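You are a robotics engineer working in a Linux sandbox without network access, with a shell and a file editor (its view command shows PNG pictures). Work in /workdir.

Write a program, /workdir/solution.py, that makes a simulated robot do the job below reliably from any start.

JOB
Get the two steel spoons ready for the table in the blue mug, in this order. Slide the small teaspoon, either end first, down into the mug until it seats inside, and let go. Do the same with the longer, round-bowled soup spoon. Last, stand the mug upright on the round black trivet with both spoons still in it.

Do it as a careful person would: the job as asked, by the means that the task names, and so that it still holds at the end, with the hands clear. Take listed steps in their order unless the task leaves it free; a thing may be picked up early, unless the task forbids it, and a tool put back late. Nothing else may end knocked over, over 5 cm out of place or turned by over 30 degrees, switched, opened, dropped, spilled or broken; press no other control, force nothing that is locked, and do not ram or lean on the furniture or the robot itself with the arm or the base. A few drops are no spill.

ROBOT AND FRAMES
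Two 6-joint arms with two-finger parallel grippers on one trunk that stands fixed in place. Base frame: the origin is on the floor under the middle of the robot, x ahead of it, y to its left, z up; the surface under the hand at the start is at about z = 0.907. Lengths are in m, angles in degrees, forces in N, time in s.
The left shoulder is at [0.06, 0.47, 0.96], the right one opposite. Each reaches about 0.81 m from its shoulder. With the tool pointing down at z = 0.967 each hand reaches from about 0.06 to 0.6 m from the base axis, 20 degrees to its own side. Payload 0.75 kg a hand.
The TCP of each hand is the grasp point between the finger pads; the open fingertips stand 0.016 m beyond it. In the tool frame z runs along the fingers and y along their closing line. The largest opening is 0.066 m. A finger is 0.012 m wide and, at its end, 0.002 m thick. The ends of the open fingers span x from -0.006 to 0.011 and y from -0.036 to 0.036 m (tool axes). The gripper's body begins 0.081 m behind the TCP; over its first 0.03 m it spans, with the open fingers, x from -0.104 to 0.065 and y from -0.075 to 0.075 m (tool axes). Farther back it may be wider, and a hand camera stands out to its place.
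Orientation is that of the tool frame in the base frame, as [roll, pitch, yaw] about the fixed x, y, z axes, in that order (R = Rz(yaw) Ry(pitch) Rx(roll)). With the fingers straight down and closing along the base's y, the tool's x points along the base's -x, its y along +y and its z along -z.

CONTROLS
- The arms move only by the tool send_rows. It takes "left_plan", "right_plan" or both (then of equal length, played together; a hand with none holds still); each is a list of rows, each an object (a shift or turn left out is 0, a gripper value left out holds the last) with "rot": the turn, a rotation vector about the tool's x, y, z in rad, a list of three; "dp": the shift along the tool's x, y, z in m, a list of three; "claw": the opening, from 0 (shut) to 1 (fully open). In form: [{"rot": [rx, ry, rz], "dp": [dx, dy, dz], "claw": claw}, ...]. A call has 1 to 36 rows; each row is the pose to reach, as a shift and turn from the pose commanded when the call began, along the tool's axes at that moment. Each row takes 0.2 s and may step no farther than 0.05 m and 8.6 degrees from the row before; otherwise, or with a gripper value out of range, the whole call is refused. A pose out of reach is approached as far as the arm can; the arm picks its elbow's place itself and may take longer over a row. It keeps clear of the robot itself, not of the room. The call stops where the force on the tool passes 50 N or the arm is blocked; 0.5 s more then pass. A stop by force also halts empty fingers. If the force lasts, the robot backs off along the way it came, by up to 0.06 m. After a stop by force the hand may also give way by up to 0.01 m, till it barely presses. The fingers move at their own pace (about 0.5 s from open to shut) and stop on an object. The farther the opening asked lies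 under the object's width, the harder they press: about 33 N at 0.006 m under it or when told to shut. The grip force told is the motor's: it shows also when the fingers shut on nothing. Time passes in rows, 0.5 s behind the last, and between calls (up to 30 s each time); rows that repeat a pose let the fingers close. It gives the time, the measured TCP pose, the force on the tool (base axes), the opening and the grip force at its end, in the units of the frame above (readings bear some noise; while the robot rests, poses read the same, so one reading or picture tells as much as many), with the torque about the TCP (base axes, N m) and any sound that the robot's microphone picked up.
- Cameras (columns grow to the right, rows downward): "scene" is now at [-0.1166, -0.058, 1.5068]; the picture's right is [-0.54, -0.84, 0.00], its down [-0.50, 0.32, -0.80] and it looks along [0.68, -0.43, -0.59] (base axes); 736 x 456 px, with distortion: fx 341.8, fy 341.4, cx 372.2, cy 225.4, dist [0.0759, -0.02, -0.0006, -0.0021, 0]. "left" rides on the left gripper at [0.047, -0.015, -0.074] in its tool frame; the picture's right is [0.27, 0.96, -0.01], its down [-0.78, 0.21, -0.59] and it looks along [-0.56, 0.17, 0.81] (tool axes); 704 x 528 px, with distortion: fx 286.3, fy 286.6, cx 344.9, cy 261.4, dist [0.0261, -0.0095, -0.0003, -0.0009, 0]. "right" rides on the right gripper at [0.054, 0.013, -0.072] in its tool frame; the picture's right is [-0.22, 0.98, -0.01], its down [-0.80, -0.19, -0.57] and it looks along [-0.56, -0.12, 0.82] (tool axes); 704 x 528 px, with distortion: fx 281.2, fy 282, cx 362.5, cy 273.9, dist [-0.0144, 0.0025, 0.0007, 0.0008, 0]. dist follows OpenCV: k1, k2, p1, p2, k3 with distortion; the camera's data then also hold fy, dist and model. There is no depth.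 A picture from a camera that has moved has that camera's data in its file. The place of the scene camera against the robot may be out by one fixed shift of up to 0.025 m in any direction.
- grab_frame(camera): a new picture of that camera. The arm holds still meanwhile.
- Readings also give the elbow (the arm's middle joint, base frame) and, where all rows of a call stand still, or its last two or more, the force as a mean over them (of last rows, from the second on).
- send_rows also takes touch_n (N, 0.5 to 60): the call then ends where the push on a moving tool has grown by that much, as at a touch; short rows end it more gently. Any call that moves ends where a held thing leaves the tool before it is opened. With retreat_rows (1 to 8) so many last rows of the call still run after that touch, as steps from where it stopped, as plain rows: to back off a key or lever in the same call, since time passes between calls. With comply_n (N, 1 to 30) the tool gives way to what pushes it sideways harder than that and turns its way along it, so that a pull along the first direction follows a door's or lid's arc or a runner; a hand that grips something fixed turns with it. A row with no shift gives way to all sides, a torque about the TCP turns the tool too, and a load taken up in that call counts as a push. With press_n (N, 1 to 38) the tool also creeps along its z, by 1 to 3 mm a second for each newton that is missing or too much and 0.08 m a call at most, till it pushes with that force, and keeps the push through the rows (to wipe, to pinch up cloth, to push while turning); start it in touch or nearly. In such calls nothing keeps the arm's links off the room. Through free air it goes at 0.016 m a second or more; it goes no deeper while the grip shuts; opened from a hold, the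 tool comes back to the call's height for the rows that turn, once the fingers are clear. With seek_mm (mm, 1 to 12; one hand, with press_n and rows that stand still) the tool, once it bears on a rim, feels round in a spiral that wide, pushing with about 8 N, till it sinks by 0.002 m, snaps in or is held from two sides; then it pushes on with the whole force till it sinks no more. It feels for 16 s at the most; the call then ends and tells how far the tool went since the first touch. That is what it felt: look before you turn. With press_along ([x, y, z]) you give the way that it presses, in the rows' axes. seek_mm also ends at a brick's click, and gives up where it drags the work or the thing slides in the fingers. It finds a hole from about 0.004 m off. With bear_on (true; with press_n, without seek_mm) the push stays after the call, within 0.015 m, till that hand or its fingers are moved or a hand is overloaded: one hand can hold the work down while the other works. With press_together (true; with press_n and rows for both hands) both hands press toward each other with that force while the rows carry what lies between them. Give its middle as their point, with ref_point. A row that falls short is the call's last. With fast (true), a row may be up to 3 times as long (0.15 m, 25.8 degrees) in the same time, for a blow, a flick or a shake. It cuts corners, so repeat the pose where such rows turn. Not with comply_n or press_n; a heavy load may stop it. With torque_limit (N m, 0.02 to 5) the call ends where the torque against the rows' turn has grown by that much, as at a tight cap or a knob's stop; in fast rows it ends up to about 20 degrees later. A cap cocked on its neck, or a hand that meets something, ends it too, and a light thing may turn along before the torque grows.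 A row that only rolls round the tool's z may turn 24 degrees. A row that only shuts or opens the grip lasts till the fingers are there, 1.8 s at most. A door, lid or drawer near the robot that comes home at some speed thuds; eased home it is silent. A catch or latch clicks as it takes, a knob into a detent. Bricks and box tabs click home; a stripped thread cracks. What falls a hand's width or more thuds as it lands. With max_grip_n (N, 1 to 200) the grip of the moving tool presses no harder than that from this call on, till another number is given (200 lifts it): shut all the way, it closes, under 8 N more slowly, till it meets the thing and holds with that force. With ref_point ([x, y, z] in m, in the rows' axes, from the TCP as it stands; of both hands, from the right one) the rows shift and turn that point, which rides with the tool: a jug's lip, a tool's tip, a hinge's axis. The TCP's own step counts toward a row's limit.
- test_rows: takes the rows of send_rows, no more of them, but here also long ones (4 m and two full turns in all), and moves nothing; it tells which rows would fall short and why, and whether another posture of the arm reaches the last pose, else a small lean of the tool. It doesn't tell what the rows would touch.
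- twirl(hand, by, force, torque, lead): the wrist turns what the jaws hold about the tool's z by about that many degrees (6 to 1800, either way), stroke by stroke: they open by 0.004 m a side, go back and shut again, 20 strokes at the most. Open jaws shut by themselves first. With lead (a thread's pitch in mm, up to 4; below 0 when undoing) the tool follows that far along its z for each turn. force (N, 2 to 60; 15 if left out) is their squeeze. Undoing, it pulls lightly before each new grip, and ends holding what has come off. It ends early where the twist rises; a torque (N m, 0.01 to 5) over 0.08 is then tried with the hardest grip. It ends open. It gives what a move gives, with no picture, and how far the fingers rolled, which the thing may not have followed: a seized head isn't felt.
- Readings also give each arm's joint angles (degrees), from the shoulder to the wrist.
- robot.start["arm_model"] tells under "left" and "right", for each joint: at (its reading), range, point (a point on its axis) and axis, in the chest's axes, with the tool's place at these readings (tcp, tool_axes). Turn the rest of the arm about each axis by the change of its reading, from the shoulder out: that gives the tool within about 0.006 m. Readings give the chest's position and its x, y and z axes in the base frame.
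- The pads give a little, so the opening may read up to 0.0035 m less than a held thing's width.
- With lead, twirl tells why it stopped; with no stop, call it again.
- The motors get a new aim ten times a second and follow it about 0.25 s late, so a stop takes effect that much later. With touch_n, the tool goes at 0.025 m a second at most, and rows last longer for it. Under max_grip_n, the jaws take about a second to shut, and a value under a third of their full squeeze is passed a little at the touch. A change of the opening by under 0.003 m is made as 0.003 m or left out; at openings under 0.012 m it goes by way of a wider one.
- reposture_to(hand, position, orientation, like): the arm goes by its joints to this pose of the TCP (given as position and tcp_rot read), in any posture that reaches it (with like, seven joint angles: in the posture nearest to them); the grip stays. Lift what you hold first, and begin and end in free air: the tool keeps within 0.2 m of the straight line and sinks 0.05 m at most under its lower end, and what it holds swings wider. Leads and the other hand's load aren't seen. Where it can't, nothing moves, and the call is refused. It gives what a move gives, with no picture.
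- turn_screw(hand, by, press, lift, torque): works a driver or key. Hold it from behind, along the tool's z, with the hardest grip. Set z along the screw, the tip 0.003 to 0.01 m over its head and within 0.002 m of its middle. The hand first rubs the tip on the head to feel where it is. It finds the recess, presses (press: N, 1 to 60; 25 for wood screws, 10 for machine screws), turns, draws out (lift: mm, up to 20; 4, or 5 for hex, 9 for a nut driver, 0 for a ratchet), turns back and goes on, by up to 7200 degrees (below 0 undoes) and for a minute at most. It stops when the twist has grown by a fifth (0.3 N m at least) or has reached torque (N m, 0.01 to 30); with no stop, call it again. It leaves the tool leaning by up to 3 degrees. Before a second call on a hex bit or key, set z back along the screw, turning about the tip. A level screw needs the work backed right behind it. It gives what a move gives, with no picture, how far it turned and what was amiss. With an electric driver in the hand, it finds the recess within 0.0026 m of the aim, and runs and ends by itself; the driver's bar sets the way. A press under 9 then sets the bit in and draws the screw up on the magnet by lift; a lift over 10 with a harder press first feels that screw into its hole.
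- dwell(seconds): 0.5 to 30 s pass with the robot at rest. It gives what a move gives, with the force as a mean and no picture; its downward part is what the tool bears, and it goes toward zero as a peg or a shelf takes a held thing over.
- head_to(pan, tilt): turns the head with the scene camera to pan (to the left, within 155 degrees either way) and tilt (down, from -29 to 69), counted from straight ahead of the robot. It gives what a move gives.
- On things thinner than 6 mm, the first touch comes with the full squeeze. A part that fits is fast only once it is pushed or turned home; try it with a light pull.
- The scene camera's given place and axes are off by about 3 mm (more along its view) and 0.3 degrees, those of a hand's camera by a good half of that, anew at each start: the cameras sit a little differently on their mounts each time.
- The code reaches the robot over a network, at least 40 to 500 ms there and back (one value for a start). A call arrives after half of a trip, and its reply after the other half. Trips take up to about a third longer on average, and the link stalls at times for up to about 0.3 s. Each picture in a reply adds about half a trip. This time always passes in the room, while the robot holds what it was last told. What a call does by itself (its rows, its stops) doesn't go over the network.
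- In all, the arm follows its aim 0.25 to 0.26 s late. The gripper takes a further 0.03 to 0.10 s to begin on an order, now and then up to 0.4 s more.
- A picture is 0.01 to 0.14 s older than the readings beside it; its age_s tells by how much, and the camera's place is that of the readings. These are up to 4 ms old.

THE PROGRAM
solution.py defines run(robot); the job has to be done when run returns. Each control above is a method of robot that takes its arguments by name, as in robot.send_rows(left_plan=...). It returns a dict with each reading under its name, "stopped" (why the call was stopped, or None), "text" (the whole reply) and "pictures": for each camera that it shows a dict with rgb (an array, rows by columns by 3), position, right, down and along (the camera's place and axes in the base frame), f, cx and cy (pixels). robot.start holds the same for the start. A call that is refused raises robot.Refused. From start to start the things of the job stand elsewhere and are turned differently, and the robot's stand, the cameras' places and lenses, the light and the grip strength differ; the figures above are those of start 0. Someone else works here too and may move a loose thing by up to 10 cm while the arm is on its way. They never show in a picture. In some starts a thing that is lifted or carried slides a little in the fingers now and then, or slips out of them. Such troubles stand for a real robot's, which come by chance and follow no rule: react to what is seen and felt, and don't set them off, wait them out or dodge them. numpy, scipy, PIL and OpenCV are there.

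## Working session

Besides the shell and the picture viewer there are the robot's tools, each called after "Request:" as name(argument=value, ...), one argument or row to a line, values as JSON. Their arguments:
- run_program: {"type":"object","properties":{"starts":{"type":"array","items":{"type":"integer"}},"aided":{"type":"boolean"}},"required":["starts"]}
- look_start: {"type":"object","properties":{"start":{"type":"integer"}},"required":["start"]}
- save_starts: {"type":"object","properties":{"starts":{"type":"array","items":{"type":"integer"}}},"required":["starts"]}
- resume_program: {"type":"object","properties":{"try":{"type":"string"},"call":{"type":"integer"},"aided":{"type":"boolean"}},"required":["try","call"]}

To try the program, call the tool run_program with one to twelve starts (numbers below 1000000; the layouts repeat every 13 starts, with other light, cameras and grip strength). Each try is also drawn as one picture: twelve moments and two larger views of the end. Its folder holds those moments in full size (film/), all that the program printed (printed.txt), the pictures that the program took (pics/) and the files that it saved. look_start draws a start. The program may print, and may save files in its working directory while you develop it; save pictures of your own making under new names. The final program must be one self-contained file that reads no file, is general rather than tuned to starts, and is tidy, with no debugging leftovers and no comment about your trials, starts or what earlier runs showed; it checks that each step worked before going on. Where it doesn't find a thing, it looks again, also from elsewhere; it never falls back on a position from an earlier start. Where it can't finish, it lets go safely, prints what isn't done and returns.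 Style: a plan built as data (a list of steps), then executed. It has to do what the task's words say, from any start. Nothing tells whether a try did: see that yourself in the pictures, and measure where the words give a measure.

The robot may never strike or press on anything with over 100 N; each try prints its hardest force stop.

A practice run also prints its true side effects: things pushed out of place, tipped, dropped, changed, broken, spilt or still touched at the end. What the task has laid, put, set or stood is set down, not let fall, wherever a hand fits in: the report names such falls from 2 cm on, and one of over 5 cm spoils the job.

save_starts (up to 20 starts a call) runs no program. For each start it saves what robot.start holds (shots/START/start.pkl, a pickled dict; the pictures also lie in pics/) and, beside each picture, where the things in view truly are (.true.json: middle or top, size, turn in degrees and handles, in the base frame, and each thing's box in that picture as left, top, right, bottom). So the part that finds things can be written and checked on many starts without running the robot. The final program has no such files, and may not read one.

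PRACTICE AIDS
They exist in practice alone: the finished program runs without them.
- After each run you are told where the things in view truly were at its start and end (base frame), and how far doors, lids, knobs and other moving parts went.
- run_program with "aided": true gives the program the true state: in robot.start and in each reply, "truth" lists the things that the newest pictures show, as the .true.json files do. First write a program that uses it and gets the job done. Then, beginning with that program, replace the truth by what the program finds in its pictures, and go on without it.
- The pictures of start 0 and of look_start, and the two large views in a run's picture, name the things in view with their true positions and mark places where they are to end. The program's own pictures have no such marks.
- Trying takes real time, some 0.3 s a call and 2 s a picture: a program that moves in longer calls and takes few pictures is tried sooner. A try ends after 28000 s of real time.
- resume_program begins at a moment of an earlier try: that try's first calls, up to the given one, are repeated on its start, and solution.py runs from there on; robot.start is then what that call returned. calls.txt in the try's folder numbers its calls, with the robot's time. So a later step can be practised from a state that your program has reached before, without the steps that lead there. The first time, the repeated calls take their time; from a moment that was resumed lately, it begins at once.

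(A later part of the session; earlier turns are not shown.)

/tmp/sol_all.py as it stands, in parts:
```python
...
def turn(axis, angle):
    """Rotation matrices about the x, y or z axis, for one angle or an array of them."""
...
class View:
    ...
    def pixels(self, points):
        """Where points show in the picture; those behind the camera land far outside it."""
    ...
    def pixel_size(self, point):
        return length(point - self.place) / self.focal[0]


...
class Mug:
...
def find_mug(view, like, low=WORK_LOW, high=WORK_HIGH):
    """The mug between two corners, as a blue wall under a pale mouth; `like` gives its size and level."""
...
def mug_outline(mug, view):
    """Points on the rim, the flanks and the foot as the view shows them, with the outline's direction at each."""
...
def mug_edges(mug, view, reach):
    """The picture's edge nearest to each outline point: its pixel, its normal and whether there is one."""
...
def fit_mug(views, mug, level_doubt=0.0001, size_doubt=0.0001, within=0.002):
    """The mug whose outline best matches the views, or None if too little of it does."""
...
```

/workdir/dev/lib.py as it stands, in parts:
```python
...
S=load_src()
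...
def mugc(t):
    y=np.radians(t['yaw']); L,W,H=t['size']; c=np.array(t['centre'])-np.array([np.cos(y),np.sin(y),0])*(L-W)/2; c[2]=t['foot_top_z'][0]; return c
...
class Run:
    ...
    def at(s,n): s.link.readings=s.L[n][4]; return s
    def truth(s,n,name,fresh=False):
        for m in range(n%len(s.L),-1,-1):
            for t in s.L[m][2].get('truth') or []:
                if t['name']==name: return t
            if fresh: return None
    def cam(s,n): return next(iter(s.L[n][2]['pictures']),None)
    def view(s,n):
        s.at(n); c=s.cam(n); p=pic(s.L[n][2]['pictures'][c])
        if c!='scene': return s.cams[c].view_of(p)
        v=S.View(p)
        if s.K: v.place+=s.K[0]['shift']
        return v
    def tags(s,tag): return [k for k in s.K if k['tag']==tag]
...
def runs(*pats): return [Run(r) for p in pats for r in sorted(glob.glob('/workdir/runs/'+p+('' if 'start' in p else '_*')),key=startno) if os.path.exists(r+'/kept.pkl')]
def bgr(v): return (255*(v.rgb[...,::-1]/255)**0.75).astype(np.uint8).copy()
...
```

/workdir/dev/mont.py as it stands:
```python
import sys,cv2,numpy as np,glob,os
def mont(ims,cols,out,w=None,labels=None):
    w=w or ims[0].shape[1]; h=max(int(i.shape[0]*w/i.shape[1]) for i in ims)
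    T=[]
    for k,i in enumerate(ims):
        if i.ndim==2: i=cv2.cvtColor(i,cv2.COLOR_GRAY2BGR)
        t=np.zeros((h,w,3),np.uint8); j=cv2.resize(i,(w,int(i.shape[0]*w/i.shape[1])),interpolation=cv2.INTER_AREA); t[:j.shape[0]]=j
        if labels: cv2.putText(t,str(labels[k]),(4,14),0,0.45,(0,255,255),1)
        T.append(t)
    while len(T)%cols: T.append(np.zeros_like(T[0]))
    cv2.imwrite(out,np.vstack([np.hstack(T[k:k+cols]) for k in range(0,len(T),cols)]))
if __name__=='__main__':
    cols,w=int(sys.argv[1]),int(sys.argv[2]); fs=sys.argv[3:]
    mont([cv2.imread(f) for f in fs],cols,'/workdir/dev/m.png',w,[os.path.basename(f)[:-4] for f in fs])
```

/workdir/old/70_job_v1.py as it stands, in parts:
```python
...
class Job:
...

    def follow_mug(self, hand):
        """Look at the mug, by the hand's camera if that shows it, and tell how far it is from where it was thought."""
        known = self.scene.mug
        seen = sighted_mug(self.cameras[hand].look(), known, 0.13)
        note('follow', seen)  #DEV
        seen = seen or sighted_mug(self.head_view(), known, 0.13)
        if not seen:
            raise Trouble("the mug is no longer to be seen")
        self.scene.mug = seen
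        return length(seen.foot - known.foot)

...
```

```bash
cd /workdir/dev; cat > mc.py <<'E'
from lib import *
# mug carries: opening, depth of fingertips under the rim, tilt, clearance
for R in runs(*sys.argv[1:]):
    line=''; lvl=R.truth(0,'mug')['foot_top_z'][0]
    for n,(nm,kw,r,w,rd) in enumerate(R.L):
        if nm!='send_rows': continue
        h='left' if 'left_plan' in kw else 'right'
        t=R.truth(n,'mug',True)
        if ('move_mug' in w or 'set_mug_down' in w) and 0.0<=rd[h+'_grip_width']<0.014 and t and 'sink' not in w and 'ease' not in w:
            p,rot=R.at(n).arms[h].pose
            if not line: line=f"{R.name[1:3]}.{R.name[9:]} {n} t{np.degrees(np.arccos(-rot[2,2])):.0f} F{rd[h+'_grip_force']:.0f}:"; d0=p[2]-t['centre'][2]; line+=f" dep{(t['centre'][2]+t['size'][2]/2-(p+0.016*rot[:,2])[2])*1000:.0f}"
            line+=f" {rd[h+'_grip_width']*1000:.1f}/{(p[2]-t['centre'][2]-d0)*1000:.0f}/{t['tilt']}/{(t['foot_top_z'][0]-lvl)*1000:.0f}"
        elif line: print(line); line=''
E
python3 mc.py 010 011 012 018 | cut -c1-250
```

```text
11.4 145 t20 F33: dep15 4.6/0/0/0 4.6/0/2/26 4.6/1/2/30 4.6/1/2/30 4.6/1/2/31 4.6/4/4/41 4.6/3/3/33 4.6/3/3/33 4.6/3/3/30 4.6/3/2/27 4.6/3/2/23 4.6/3/2/18 4.6/3/2/18 4.6/2/1/18 4.6/2/1/18 4.9/1/1/19 4.9/1/0/19 4.9/1/0/19 4.9/1/0/19 4.9/1/0/19 4.9/1/0
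11.7 149 t38 F33: dep17 6.4/0/0/0 6.4/2/3/15 6.4/2/2/24 6.4/1/1/35 6.4/0/2/55 6.4/2/1/39 6.4/2/1/34 6.4/3/1/19 6.4/2/1/19 6.4/2/1/19 6.4/2/1/19 6.4/2/0/20 6.4/2/1/20 6.4/2/0/20 6.4/1/1/19 6.4/1/1/20 6.4/1/1/20 6.4/1/1/19 6.4/1/1/20 6.4/1/0/20 6.4/2/0
11.10 153 t30 F21: dep19 5.0/0/0/0 5.0/1/2/26 5.0/1/2/33 5.0/-1/1/37 5.0/0/1/34 5.0/1/1/25 5.0/-1/0/17 5.0/-1/1/16 5.0/-1/1/16 5.0/-1/1/17 5.0/-1/1/17 5.0/-1/1/17 5.0/-1/0/17 5.0/-0/0/17 5.0/-0/0/17 5.0/-1/0/17 5.3/-2/1/17 5.0/-2/1/17
12.0 164 t21 F33: dep22 3.9/0/1/-1 3.9/1/2/20 3.9/0/1/31 3.9/0/1/38 3.7/-5/4/51 3.7/-3/1/46 3.7/-3/1/41 3.7/-3/1/35 3.7/-3/2/32 3.7/-4/2/26 3.7/-3/1/23 3.7/-3/1/20 3.7/-4/2/16 3.7/-4/2/16 3.7/-4/2/16
12.1 75 t20 F34: dep18 5.3/0/0/0 5.3/-0/1/46 5.2/0/1/32 5.2/3/2/12 5.2/1/1/31 5.2/2/1/27 5.2/1/1/24 5.2/1/1/19 5.2/1/1/16 5.2/1/0/14 5.2/0/1/12 5.2/1/1/10 5.2/1/1/8 5.2/1/1/7 5.2/0/0/6 5.2/1/1/2 5.2/0/1/2 5.2/0/1/1 5.2/-0/1/0
12.1 220 t38 F33: dep27 7.3/0/2/0 7.3/0/1/33 7.3/-0/1/38 7.4/4/2/35 7.4/2/1/36 7.4/1/2/42 7.4/1/2/38 7.4/1/2/38 7.4/1/2/33 7.4/1/2/32 7.4/1/2/29 7.4/2/2/26 7.4/1/2/21 7.4/1/2/21 7.4/1/2/20 7.3/1/2/19 7.3/1/2/19
12.2 75 t30 F22: dep21 5.6/0/1/0 5.2/1/0/20 5.2/1/0/21 5.2/2/1/22 5.2/2/1/24 5.2/1/2/31 5.2/1/2/33 5.2/1/2/30 5.2/1/2/29 5.2/1/2/29 5.2/1/2/27 5.2/1/2/26 5.2/1/2/23 5.2/1/2/22 5.2/2/2/22 5.2/1/2/20 5.2/1/2/18 5.2/1/2/14 5.2/1/2/9 5.2/1/2/6 5.2/1/2/3 
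12.2 309 t30 F22: dep15 5.6/0/0/0 5.6/3/2/36 5.6/4/3/26 5.6/4/4/0 5.6/4/2/24 5.6/4/2/30 5.6/3/3/26 5.6/4/3/26 5.6/4/3/22 5.6/3/3/15 5.6/4/3/12 5.6/4/3/8 5.6/3/2/6 5.6/4/3/2 5.6/4/2/-1 5.6/2/2/-1 5.6/2/1/-1 5.6/2/1/-1
12.3 84 t30 F33: dep24 5.9/0/1/0 5.9/1/1/24 5.9/1/1/29 5.9/2/1/12 5.9/2/2/33 5.9/2/2/32 5.9/3/2/29 5.9/3/2/25 5.9/2/2/19 5.9/2/1/13 5.9/2/1/11 5.9/3/2/6 5.9/3/2/3 5.9/2/1/1 5.9/2/2/-1 5.9/2/2/-1 5.9/2/2/-2 5.9/2/2/-1 5.9/2/2/-1 5.9/2/1/-1 5.9/2/2/-1
12.3 240 t45 F33: dep18 7.0/0/3/-1 7.0/0/3/16 7.0/-1/4/23 7.0/-0/3/36 7.0/-2/4/60 7.0/-2/3/38 7.0/-1/4/37 7.0/-2/4/28 7.0/-1/3/19 7.0/-2/4/18 7.0/-2/4/18 7.0/-2/4/18 7.0/-2/4/18
12.4 206 t20 F33: dep18 4.2/0/1/0 4.2/1/1/21 4.2/1/0/31 4.2/1/1/36 4.2/0/5/49 4.2/1/2/40 4.2/2/2/37 4.2/2/2/33 4.2/2/2/29 4.2/2/2/22 4.2/1/2/19 4.2/1/3/17 4.2/1/3/17
12.5 185 t30 F24: dep24 5.3/0/0/0 5.3/2/1/26 5.3/1/1/34 5.3/-2/0/44 5.3/-1/0/41 5.3/-1/0/36 5.3/-2/0/33 5.3/-1/1/24 5.3/-1/0/18 5.3/-1/1/18 5.3/-1/1/17 5.3/-2/1/17 5.3/-1/0/18
12.6 186 t45 F33: dep17 6.3/0/1/0 6.3/2/1/23 6.3/1/2/39 6.1/0/2/38 6.1/1/3/36 6.1/1/3/31 6.1/1/2/27 6.1/1/2/18 6.1/-0/3/16 5.9/-0/3/16 5.9/-0/4/16
12.7 178 t45 F33: dep14 7.7/0/0/0 7.7/1/2/14 7.7/0/1/26 7.7/1/1/33 7.7/2/2/53 7.7/2/1/41 7.7/3/1/29 7.7/3/0/28 7.7/3/1/27 7.7/3/1/28 7.7/3/1/19 7.7/2/1/20 7.7/2/1/20 7.7/1/1/20 7.7/2/0/20 7.7/2/0/20 7.7/1/0/20 7.7/1/1/20 7.7/1/1/20 7.7/2/0/20 7.7/2/0
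12.8 262 t30 F29: dep17 4.5/0/4/-3 4.1/3/6/15 4.1/3/8/28 4.0/4/9/24 4.0/3/9/25 4.0/2/9/21 4.0/3/9/17 4.0/3/9/11 4.0/2/9/10 4.0/1/9/10 4.1/1/9/11
12.11 74 t45 F21: dep20 7.1/0/3/-3 7.1/0/3/23 7.1/-1/3/18 7.1/-0/2/18 7.1/1/3/25 7.1/1/3/25 6.5/8/8/26 6.5/7/8/17 6.5/8/8/15 6.5/8/8/14 6.5/7/8/11 6.5/7/8/10 6.5/7/8/8 6.5/8/8/5 6.5/7/8/5 6.5/8/8/4 6.3/7/8/3 6.3/7/8/3 6.3/8/8/3
12.11 220 t30 F21: dep23 5.9/0/0/0 5.9/3/3/17 5.9/2/2/29 5.9/3/3/29 5.9/2/2/35 5.9/-1/1/53 5.9/1/2/38 5.9/1/2/33 5.9/1/2/28 5.9/1/2/20 5.9/-0/1/18 5.9/-1/0/18 5.9/-2/1/18 5.9/-2/1/18 5.9/-2/1/18
12.12 246 t38 F33: dep15 7.1/0/1/-1 7.1/1/1/24 7.1/0/1/31 7.1/-0/1/28 7.1/0/0/26 7.1/-0/0/34 6.8/1/5/57 5.8/2/7/41 5.8/2/7/39 5.8/3/5/27 5.8/3/5/29 5.8/3/6/28 5.8/3/5/20 5.8/3/6/17 5.8/2/6/18 5.8/1/6/18 5.4/1/6/17
18.0 194 t20 F33: dep18 3.7/0/0/0 3.7/1/2/14 3.7/0/1/20 3.7/-0/1/29 3.7/-0/1/28 3.7/-0/1/29 3.7/-0/1/28 3.7/-1/1/28 3.7/-1/1/33 3.7/-2/0/51 3.7/-2/1/54 3.7/-2/1/46 3.7/-2/1/49 3.7/-2/1/47 3.7/-3/1/47
18.2 80 t30 F22: dep24 6.8/0/0/0 6.8/2/2/21 6.8/2/2/8 6.8/2/2/24 6.8/2/2/30 6.0/5/9/16 6.0/4/9/19 6.0/4/9/18
18.2 311 t30 F22: dep19 5.6/0/0/0 6.0/8/8/15 6.0/8/8/14 6.0/8/8/12 6.0/8/8/24 6.0/7/7/36 6.0/8/8/30 6.0/8/8/29 6.0/8/8/28 6.0/7/8/35 6.0/6/8/39 6.0/7/8/40 5.2/11/10/28
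18.5 335 t30 F24: dep16 5.3/0/2/-1 5.3/1/1/14 5.3/1/1/15 5.3/1/2/23 5.3/1/1/31 5.3/1/1/44 5.3/-0/1/43 5.3/-0/1/45 5.3/-1/2/55 5.3/-1/1/40 5.3/-1/1/41 5.3/-1/1/40
18.6 297 t45 F33: dep19 6.9/0/4/-1 6.7/4/3/19 6.7/5/3/-1 6.7/4/4/27 6.7/5/4/29 6.7/3/4/26 6.7/5/4/24 6.7/5/3/29 6.7/4/4/46 6.7/4/4/47 6.7/3/6/69 6.7/4/4/48 6.7/4/4/36 6.7/4/4/47 6.7/3/4/45
18.8 359 t30 F28: dep18 6.5/0/2/-1 6.3/1/1/15 6.3/1/2/24 6.3/1/0/3 6.3/2/2/22 5.0/3/10/18 5.0/3/10/19 5.0/3/9/28 5.0/3/9/34 5.0/3/10/38 5.0/3/10/38 5.0/2/12/50 5.0/2/9/35 5.0/3/9/33
18.9 92 t38 F33: dep22 6.8/0/1/0 0.0/30/0/0
18.9 114 t38 F33: dep19 6.6/0/0/0 6.6/0/1/21 6.6/-1/2/2 6.6/-1/0/25 6.6/0/0/29 6.6/1/1/28 6.6/0/0/28 6.6/1/1/32 6.6/0/1/35 6.6/0/0/35 6.6/1/1/42 6.6/1/2/42 6.1/3/4/33 6.1/2/4/26
18.9 303 t19 F33: dep24 4.8/0/2/0 4.8/-0/2/22 4.8/-0/2/25 3.9/27/5/20 3.9/29/6/19 3.9/28/6/20 3.9/29/6/14 3.9/28/6/14 3.9/29/6/16 3.6/31/4/14
18.9 323 t20 F34: dep-3 3.7/0/0/18 3.6/-0/0/18 3.6/-0/0/17 3.6/5/5/8 3.9/13/16/-12 4.1/15/18/-13 0.0/17/0/0
18.9 345 t20 F33: dep24 5.1/0/1/0 5.1/-0/1/40 5.1/0/1/39 5.1/0/1/40 5.1/-0/1/47 5.1/1/1/48 5.1/-0/2/47 5.1/-0/1/46 5.1/1/1/48 5.1/0/3/58 5.1/-0/3/58 5.1/0/1/52
18.10 225 t30 F20: dep22 5.9/0/0/0 5.6/2/2/17 5.6/2/2/26 5.6/2/2/13 5.6/1/2/21 5.6/1/2/37 5.6/1/2/51 5.6/1/1/53 5.6/1/2/54 5.6/1/2/46 5.3/3/4/40 5.3/3/4/41 5.3/3/4/41
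```

```bash
cd /workdir/dev; cat > mf.py <<'E'
from lib import *
import re
ims=[]
for R in runs(*sys.argv[1:]):
    for k in R.tags('rim'):
        n=k['n']; m=k['scene'].mug; g=k['more'][0]
        ns=[i for i in range(n,n-25,-1) if R.L[i][0]=='grab_frame' and 'mug_from_close_by' in R.L[i][3]][:2][::-1]
        t=R.truth(n,'mug'); t2=R.truth(n+1,'mug'); A=S.turn('z',g.azimuth)
        line=f"{R.name} {n} t{np.degrees(g.tilt):.0f} s{g.side} size{(m.radius-t['size'][1]/2)*1000:.1f},{(m.height-t['size'][2])*1000:.1f} err{((m.foot-mugc(t))@A*1000).round()} moved{((mugc(t2)-mugc(t))@A*1000).round()[:2]}"
        for i in ns[-1:]:
            v=R.view(i)
            for ld,sd in((0.005,0.0001),(0.005,0.002)):
                f=S.fit_mug([v],m,ld,sd); line+=f" | {((f.foot-mugc(t))@A*1000).round() if f else None}"
            im=bgr(v)
            for mm,col in((m,(0,255,0)),(S.Mug(mugc(t),t['size'][1]/2,t['size'][2]),(0,0,255))):
                for q in v.pixels(S.mug_outline(mm,v)[0]): cv2.circle(im,(int(q[0]),int(q[1])),2,col,-1)
            ims.append(cv2.resize(im,(528,396)))
        print(line)
while len(ims)%3: ims.append(ims[0]*0)
cv2.imwrite('m.png',np.vstack([np.hstack(ims[i:i+3]) for i in range(0,len(ims),3)]))
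E
python3 mf.py 018
```

```text
018_start0 193 t20 s-1 size-0.2,1.3 err[-2. -3.  1.] moved[-0.  1.] | [-1. -3. -1.] | [-3. -3. -1.]
018_start2 79 t30 s-1 size1.0,0.8 err[-2. -2. -0.] moved[-2.  0.] | [-2. -3.  2.] | [-4. -3.  1.]
018_start2 310 t30 s-1 size0.9,0.7 err[ 4.  2. -0.] moved[1. 0.] | [ 5.  3. -2.] | [ 3.  2. -2.]
018_start5 334 t30 s-1 size0.5,-0.0 err[ 0. -2. -0.] moved[ 6. -1.] | [ 2. -3. -3.] | [ 1. -4. -2.]
018_start6 296 t45 s-1 size-0.0,1.1 err[-12.   6.   2.] moved[-9.  4.] | [-3.  3. -3.] | [-4.  3. -2.]
018_start8 358 t30 s1 size0.4,0.8 err[-1.  0.  2.] moved[ 4. -3.] | [-3.  2.  5.] | [-3.  2.  4.]
018_start9 91 t38 s-1 size0.4,0.5 err[ 1. -1. -2.] moved[ 1. -1.] | [ 1. -1. -1.] | [-1. -1. -1.]
018_start9 113 t38 s-1 size0.4,0.5 err[ 1. -0. -2.] moved[2. 1.] | [ 1. -0. -1.] | [-0. -1. -1.]
018_start9 302 t20 s-1 size0.4,0.5 err[-1.  1. -1.] moved[-7.  4.] | [-3.  2.  1.] | [-0.  1. -1.]
018_start9 344 t20 s-1 size0.5,0.7 err[ 6. -0. -1.] moved[ 0. -1.] | [4. 0. 6.] | [5. 1. 5.]
018_start10 224 t30 s-1 size0.8,1.1 err[ 1.  1. -1.] moved[0. 1.] | [0. 1. 1.] | [-1.  1.  1.]
```

View /workdir/dev/m.png

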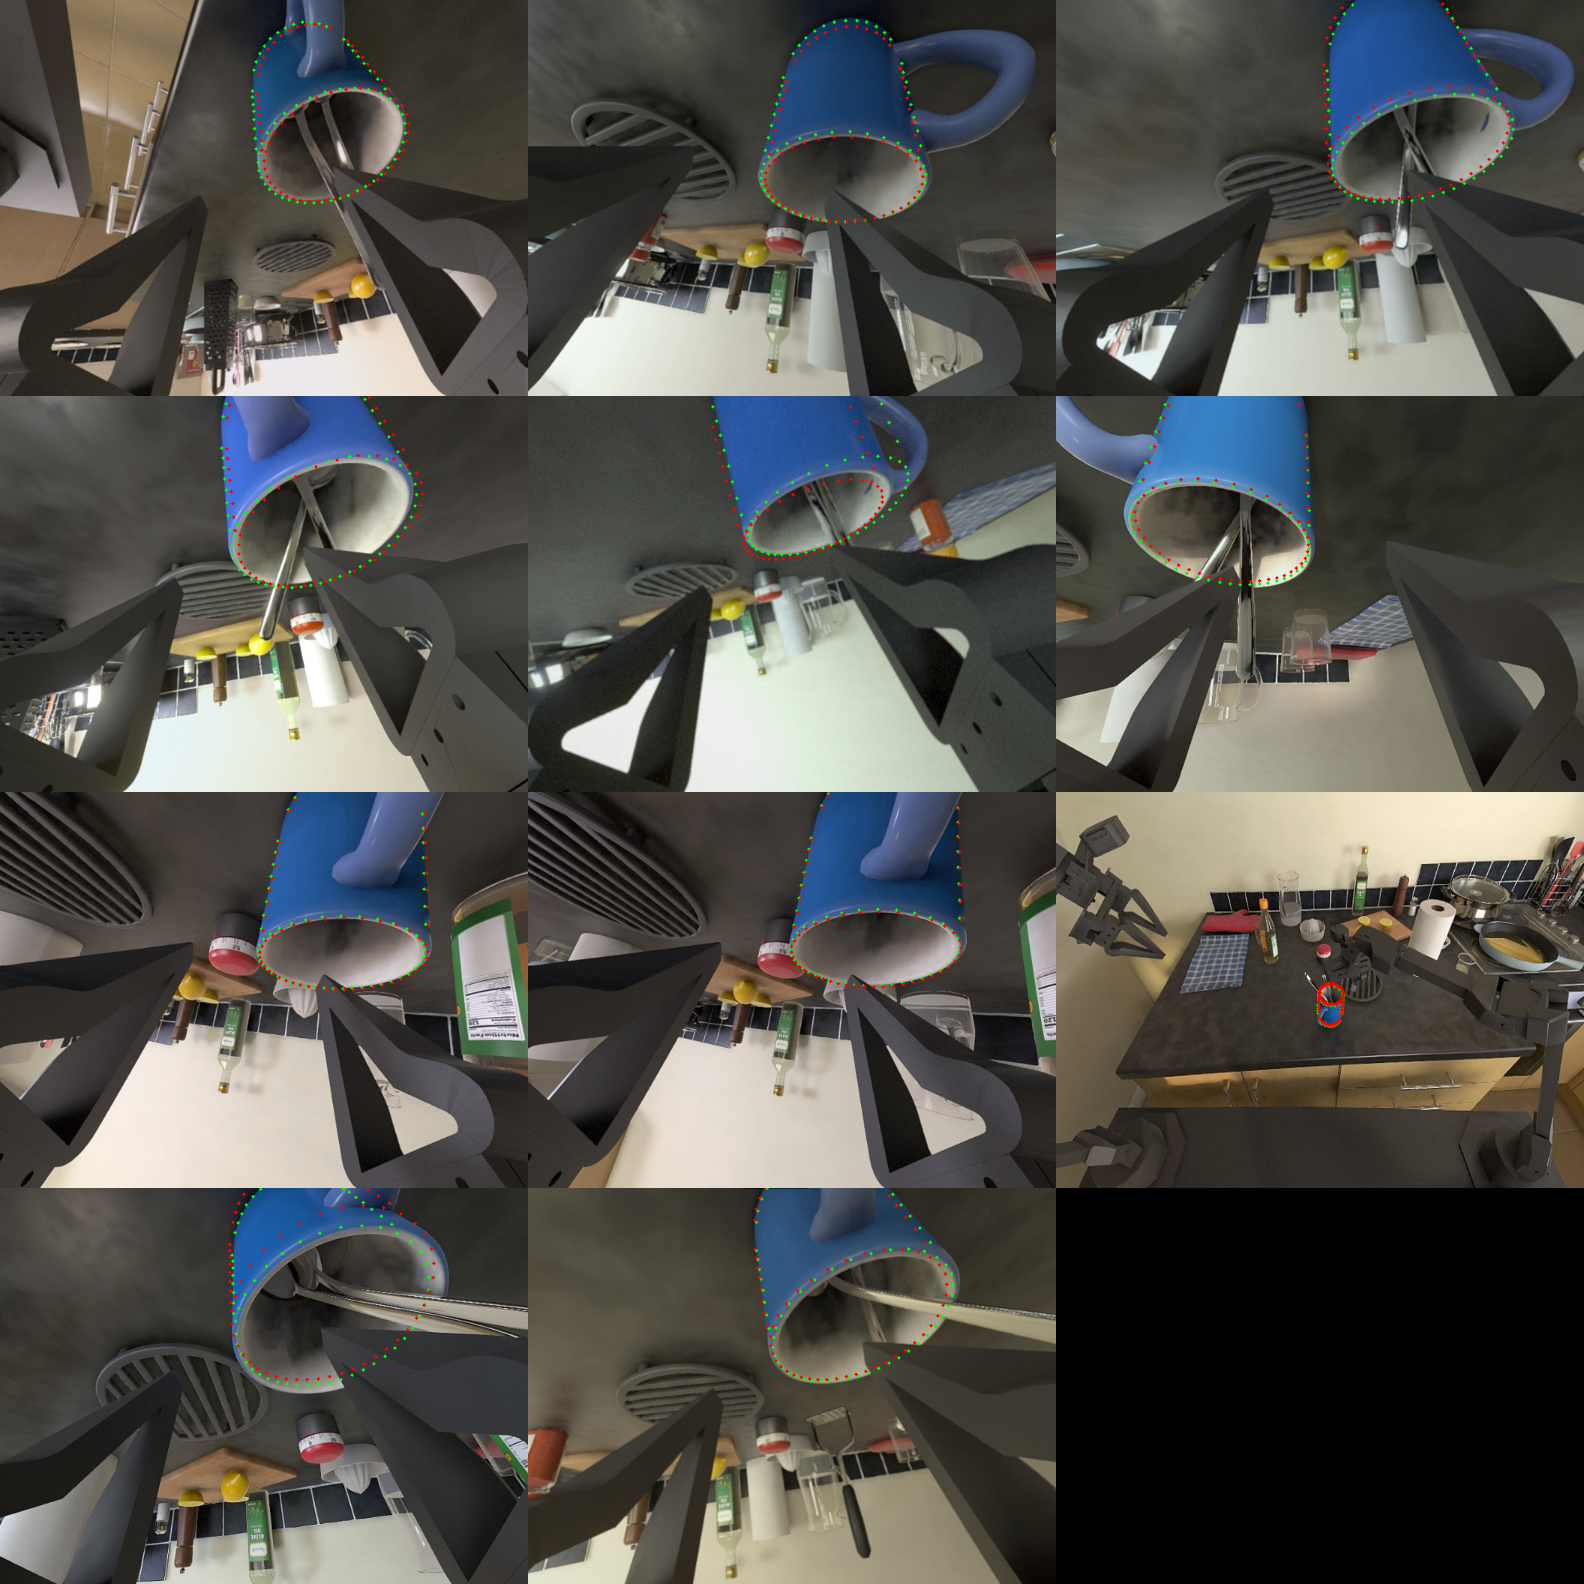

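```bash
cd /workdir/dev; cat > mf2.py <<'E'
from lib import *
def q(v,m):
    px,nr,fd=S.mug_edges(m,v,0.004); g=((v.pixels(S.mug_outline(m,v)[0])-px)*nr).sum(1)[fd]*v.pixel_size(m.mouth); return f"{(abs(g)<0.002).sum()}/{(abs(g)<0.001).sum()}/{fd.sum()}"
for R in runs(*sys.argv[1:]):
    for i,(nm,kw,r,w,rd) in enumerate(R.L):
        if nm=='grab_frame' and ('mug_from_close_by' in w or 'follow_mug' in w) and R.cam(i)!='scene':
            k=[k for k in R.tags('observe') if k['n']<i][-1]; m=k['scene'].mug; v=R.view(i); t=R.truth(i,'mug')
            rough=S.find_mug(v,m,m.foot[:2]-.13,m.foot[:2]+.13)
            e=lambda f:(str(((f.foot-mugc(t))*1000).round().astype(int).tolist()).replace(' ','')+q(v,f) if f else '-').ljust(20)
            if not rough: print(R.name,i,'none'); continue
            a=S.fit_mug([v],rough); b=S.fit_mug([v],rough,0.005); c=S.fit_mug([v],b or rough,0.005); d=S.fit_mug([v],m,0.005)
            print(R.name[1:3],R.name[9:].ljust(2),str(i).ljust(3),e(rough),e(a),e(b),e(c),e(d))
E
python3 mf2.py 012 018
```

```text
12 0  156 [-3,3,-3]36/18/66    [-1,1,-3]66/65/67    [-1,1,-4]66/61/67    [-1,1,-4]66/61/67    [-1,1,-4]66/61/67   
12 0  159 [-3,3,-3]37/18/57    [-1,1,-3]59/54/59    [-1,1,-3]59/54/59    [-1,1,-3]59/50/59    [-1,1,-3]59/54/59   
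12 1  67  [-2,-9,3]18/7/52     [-5,-9,3]54/52/55    [-5,-9,4]54/52/55    [-5,-9,4]54/52/55    [-5,-9,4]54/52/55   
12 1  70  [-10,-9,3]31/17/49   [-11,-6,3]47/41/49   [-11,-6,4]48/43/49   [-11,-6,4]48/43/49   [-11,-6,4]48/43/49  
12 1  211 [-3,1,-3]50/35/57    [-2,2,-3]55/53/57    [-2,3,-3]55/51/57    [-2,3,-3]55/51/57    [-2,3,-3]55/51/57   
12 1  214 [5,9,-3]16/5/35      [-1,2,-3]47/42/50    [-2,1,-1]49/46/50    [-2,1,-2]49/45/50    [-2,1,-2]49/46/50   
12 2  67  [-4,3,-1]25/12/53    [-3,-1,-1]60/50/61   [-4,-1,1]61/58/62    [-4,-1,1]61/58/62    [-4,-1,1]61/58/62   
12 2  70  [4,-5,-1]12/8/29     [-3,-1,-1]47/20/53   [-4,0,2]53/48/53     [-4,0,2]53/50/53     [-4,0,2]53/50/53    
12 2  297 [5,4,-1]43/23/56     [4,2,-1]56/36/56     [6,3,-4]55/52/56     [6,3,-5]55/52/56     [6,3,-4]55/52/56    
12 2  300 [13,4,-1]5/2/29      [4,2,-1]51/36/51     [5,2,-2]51/44/51     [5,2,-2]51/44/51     [5,2,-2]51/44/51    
12 3  66  [10,-1,-1]27/10/68   [6,1,-1]68/66/68     [6,1,-1]68/67/68     [6,1,-1]68/67/68     [6,1,-1]68/67/68    
12 3  69  [8,0,-1]39/14/44     [6,1,-1]43/41/44     [6,1,-2]43/41/44     [6,1,-2]43/41/44     -                   
12 3  76  [10,-1,-1]28/13/57   [7,0,-1]57/55/57     [7,0,-2]57/56/57     [7,0,-2]57/55/57     [7,0,-2]57/55/57    
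12 3  79  [10,-1,-1]23/12/51   [6,1,-1]50/47/50     [6,0,-2]50/48/50     [6,0,-2]50/48/50     [6,0,-2]50/48/50    
12 3  232 [4,0,-2]18/7/44      [-2,-2,-2]48/44/51   [-3,-2,-1]49/45/51   [-3,-2,-1]49/45/51   [-3,-2,-1]49/45/51  
12 3  235 [4,0,-2]23/14/51     [-1,-2,-2]49/40/51   [-3,-2,-1]49/47/50   [-3,-2,-1]49/47/50   [-3,-2,-1]49/47/50  
12 4  198 [-6,6,2]42/28/44     [-6,6,2]43/41/45     [-7,5,3]43/41/45     [-7,5,3]43/41/45     [-7,5,3]43/41/45    
12 4  201 [-6,6,2]33/10/43     [-6,5,2]43/31/45     [-7,5,4]43/40/45     [-7,5,5]43/40/45     [-7,5,4]43/40/45    
12 5  177 [-4,3,-2]14/7/37     [2,-2,-2]51/46/51    [2,-2,-4]49/45/51    [2,-2,-4]49/45/51    [2,-2,-4]49/45/51   
12 5  180 [-4,3,-2]11/3/29     [1,-2,-2]40/36/43    [1,-2,-2]40/36/43    [1,-2,-2]40/36/43    [1,-2,-2]40/36/43   
12 6  178 [-10,6,-1]10/4/27    [-5,4,-1]29/28/31    [-3,4,-3]31/31/31    [-3,4,-3]31/31/31    [-3,4,-3]31/31/31   
12 6  181 [6,6,-1]8/4/40       [-4,2,-1]44/31/45    [-2,2,-3]44/40/45    [-2,2,-3]44/40/45    [-2,2,-3]44/40/45   
12 7  169 [6,-1,2]19/5/45      [1,-1,2]49/45/50     [1,-1,2]48/45/50     [1,-1,2]48/44/50     [1,-1,2]48/45/50    
12 7  172 [6,-1,2]28/14/49     [2,-1,2]47/40/49     [1,-1,3]48/45/49     [1,-1,3]48/45/49     [1,-1,3]48/45/49    
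12 8  254 [3,6,3]15/6/38       [-2,1,3]49/48/50     [-3,1,4]49/48/50     [-3,1,4]49/48/50     [-3,1,4]49/48/50    
12 8  257 [3,6,3]27/12/36      [-1,1,3]43/26/45     [-3,1,5]45/42/45     [-3,1,5]45/42/45     [-3,1,5]45/42/45    
12 11 67  [5,-3,-2]7/3/36      [-2,0,-2]47/39/49    [-2,0,-2]47/39/49    [-2,0,-2]47/39/49    [-2,0,-2]47/39/49   
12 11 69  [5,-3,-2]15/6/37     [-2,0,-2]42/37/47    [-3,0,-1]43/38/47    [-3,0,-1]43/37/47    [-3,0,-1]43/37/47   
12 11 212 [-2,6,-2]11/2/24     [5,-1,-2]44/38/46    [6,-1,-3]46/42/47    [6,-1,-3]45/41/46    [6,-1,-3]45/41/46   
12 11 215 [-2,6,-2]11/4/19     [5,-1,-2]37/36/39    [5,-1,-2]37/35/39    [5,-1,-2]37/35/39    [5,-1,-2]37/35/39   
12 12 238 [16,4,3]17/9/41      [12,0,3]45/42/46     [11,-1,4]45/43/46    [11,-1,4]45/43/46    [11,-1,4]45/43/46   
12 12 241 [16,4,3]13/10/34     [12,0,3]33/25/39     [10,-1,5]36/33/38    [10,-1,5]36/33/38    -                   
18 0  186 [2,-4,1]11/4/40      [-4,-1,1]61/49/63    [-3,-1,-2]61/57/64   [-3,-1,-2]61/56/64   [-3,-1,-2]61/57/63  
18 0  189 [2,-4,1]7/2/35       [-4,0,1]53/40/54     [-3,-1,-2]55/51/56   [-3,-1,-2]55/51/56   [-3,-1,-2]55/51/56  
18 2  71  [-3,3,0]24/11/53     [-2,-1,0]63/58/65    [-3,-1,0]63/58/65    [-3,-1,0]63/58/65    [-3,-1,0]63/58/65   
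18 2  74  [5,-5,0]16/5/27      [-2,0,0]56/43/57     [-4,0,2]56/54/56     [-4,0,2]56/54/56     [-4,0,2]56/54/56    
18 2  302 [5,4,0]22/6/57       [4,1,0]46/28/56      [7,2,-5]57/52/57     [7,2,-5]57/52/57     [7,2,-5]57/52/57    
18 2  305 [13,4,0]3/2/26       [4,2,0]47/33/50      [6,2,-3]49/44/52     [5,2,-3]49/44/52     [5,2,-3]50/44/52    
18 5  323 [2,-5,0]22/14/50     [0,-3,0]42/26/52     [2,-4,-5]49/44/52    [2,-4,-5]49/44/52    [2,-4,-5]49/44/52   
18 5  326 [2,-5,0]20/13/38     [-1,-3,0]35/27/43    [1,-4,-3]40/34/44    [1,-4,-3]39/34/44    [1,-4,-3]40/35/44   
18 6  285 [-4,6,2]8/4/32       [-7,3,2]31/26/37     [-3,3,-2]36/35/37    [-3,3,-2]36/35/37    [-3,3,-2]36/35/37   
18 6  287 [4,6,2]6/1/34        -                    [-3,3,-3]48/43/48    [-3,3,-3]48/43/48    [-3,3,-3]48/44/48   
18 8  351 [1,-1,2]28/15/48     [-2,0,2]45/35/48     [-4,0,4]46/44/49     [-4,0,5]46/44/49     [-4,0,4]46/44/49    
18 8  353 [1,-1,2]25/12/47     [-1,0,2]42/19/47     [-3,-1,5]45/42/47    [-3,-1,5]45/42/47    [-3,-1,5]45/42/47   
18 9  71  [-3,-2,-2]21/9/41    [1,-1,-2]51/45/51    [2,-2,-2]51/42/51    [2,-2,-2]51/44/51    [2,-2,-2]51/42/51   
18 9  74  [5,-6,-2]18/6/40     [0,-1,-2]58/45/59    [0,-1,-2]58/51/59    [0,-1,-2]58/50/59    -                   
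18 9  82  [4,-2,-2]19/8/48     [0,-1,-2]56/44/56    [1,-1,-3]56/48/56    [1,-1,-3]56/48/56    [1,-1,-3]56/48/56   
18 9  85  [4,-2,-2]26/15/39    [1,-1,-2]44/36/47    [0,-1,-1]46/36/47    [0,-1,-1]46/36/47    [0,-1,-1]46/36/47   
18 9  104 [5,-2,-2]14/5/47     [0,-1,-2]55/43/55    [1,-1,-3]54/48/55    [1,-1,-3]54/47/55    [1,-1,-3]54/48/55   
18 9  107 [5,-2,-2]20/6/40     [0,-1,-2]43/41/48    [0,-1,-1]43/41/48    [0,-1,-1]43/41/48    [0,-1,-1]43/41/48   
18 9  290 [5,-1,-2]36/30/59    [7,0,-1]47/19/58     [3,-1,6]56/53/57     [3,-2,6]56/53/57     [4,-1,6]56/53/57    
18 9  293 [13,-1,-2]22/19/33   [8,-1,-2]30/22/38    [3,-1,6]43/38/44     [3,-1,6]42/38/44     [3,-1,6]43/38/44    
18 9  337 [6,-1,-2]29/20/54    [7,0,-1]32/24/54     [4,0,6]52/48/53      [4,0,6]51/48/53      [4,0,6]52/48/53     
18 9  340 [14,-1,-2]17/9/34    [6,0,-1]26/20/42     [4,0,7]42/36/45      [4,0,7]42/36/45      [4,0,7]42/36/45     
18 10 216 [-13,5,-1]4/3/17     [1,2,-1]52/44/53     [1,1,0]52/51/53      [1,1,0]52/51/53      [1,1,0]52/47/53     
18 10 219 [3,5,-1]19/9/44      [1,2,-1]41/21/45     [0,1,2]43/41/45      [0,1,2]43/41/45      [0,1,2]43/41/45     
```

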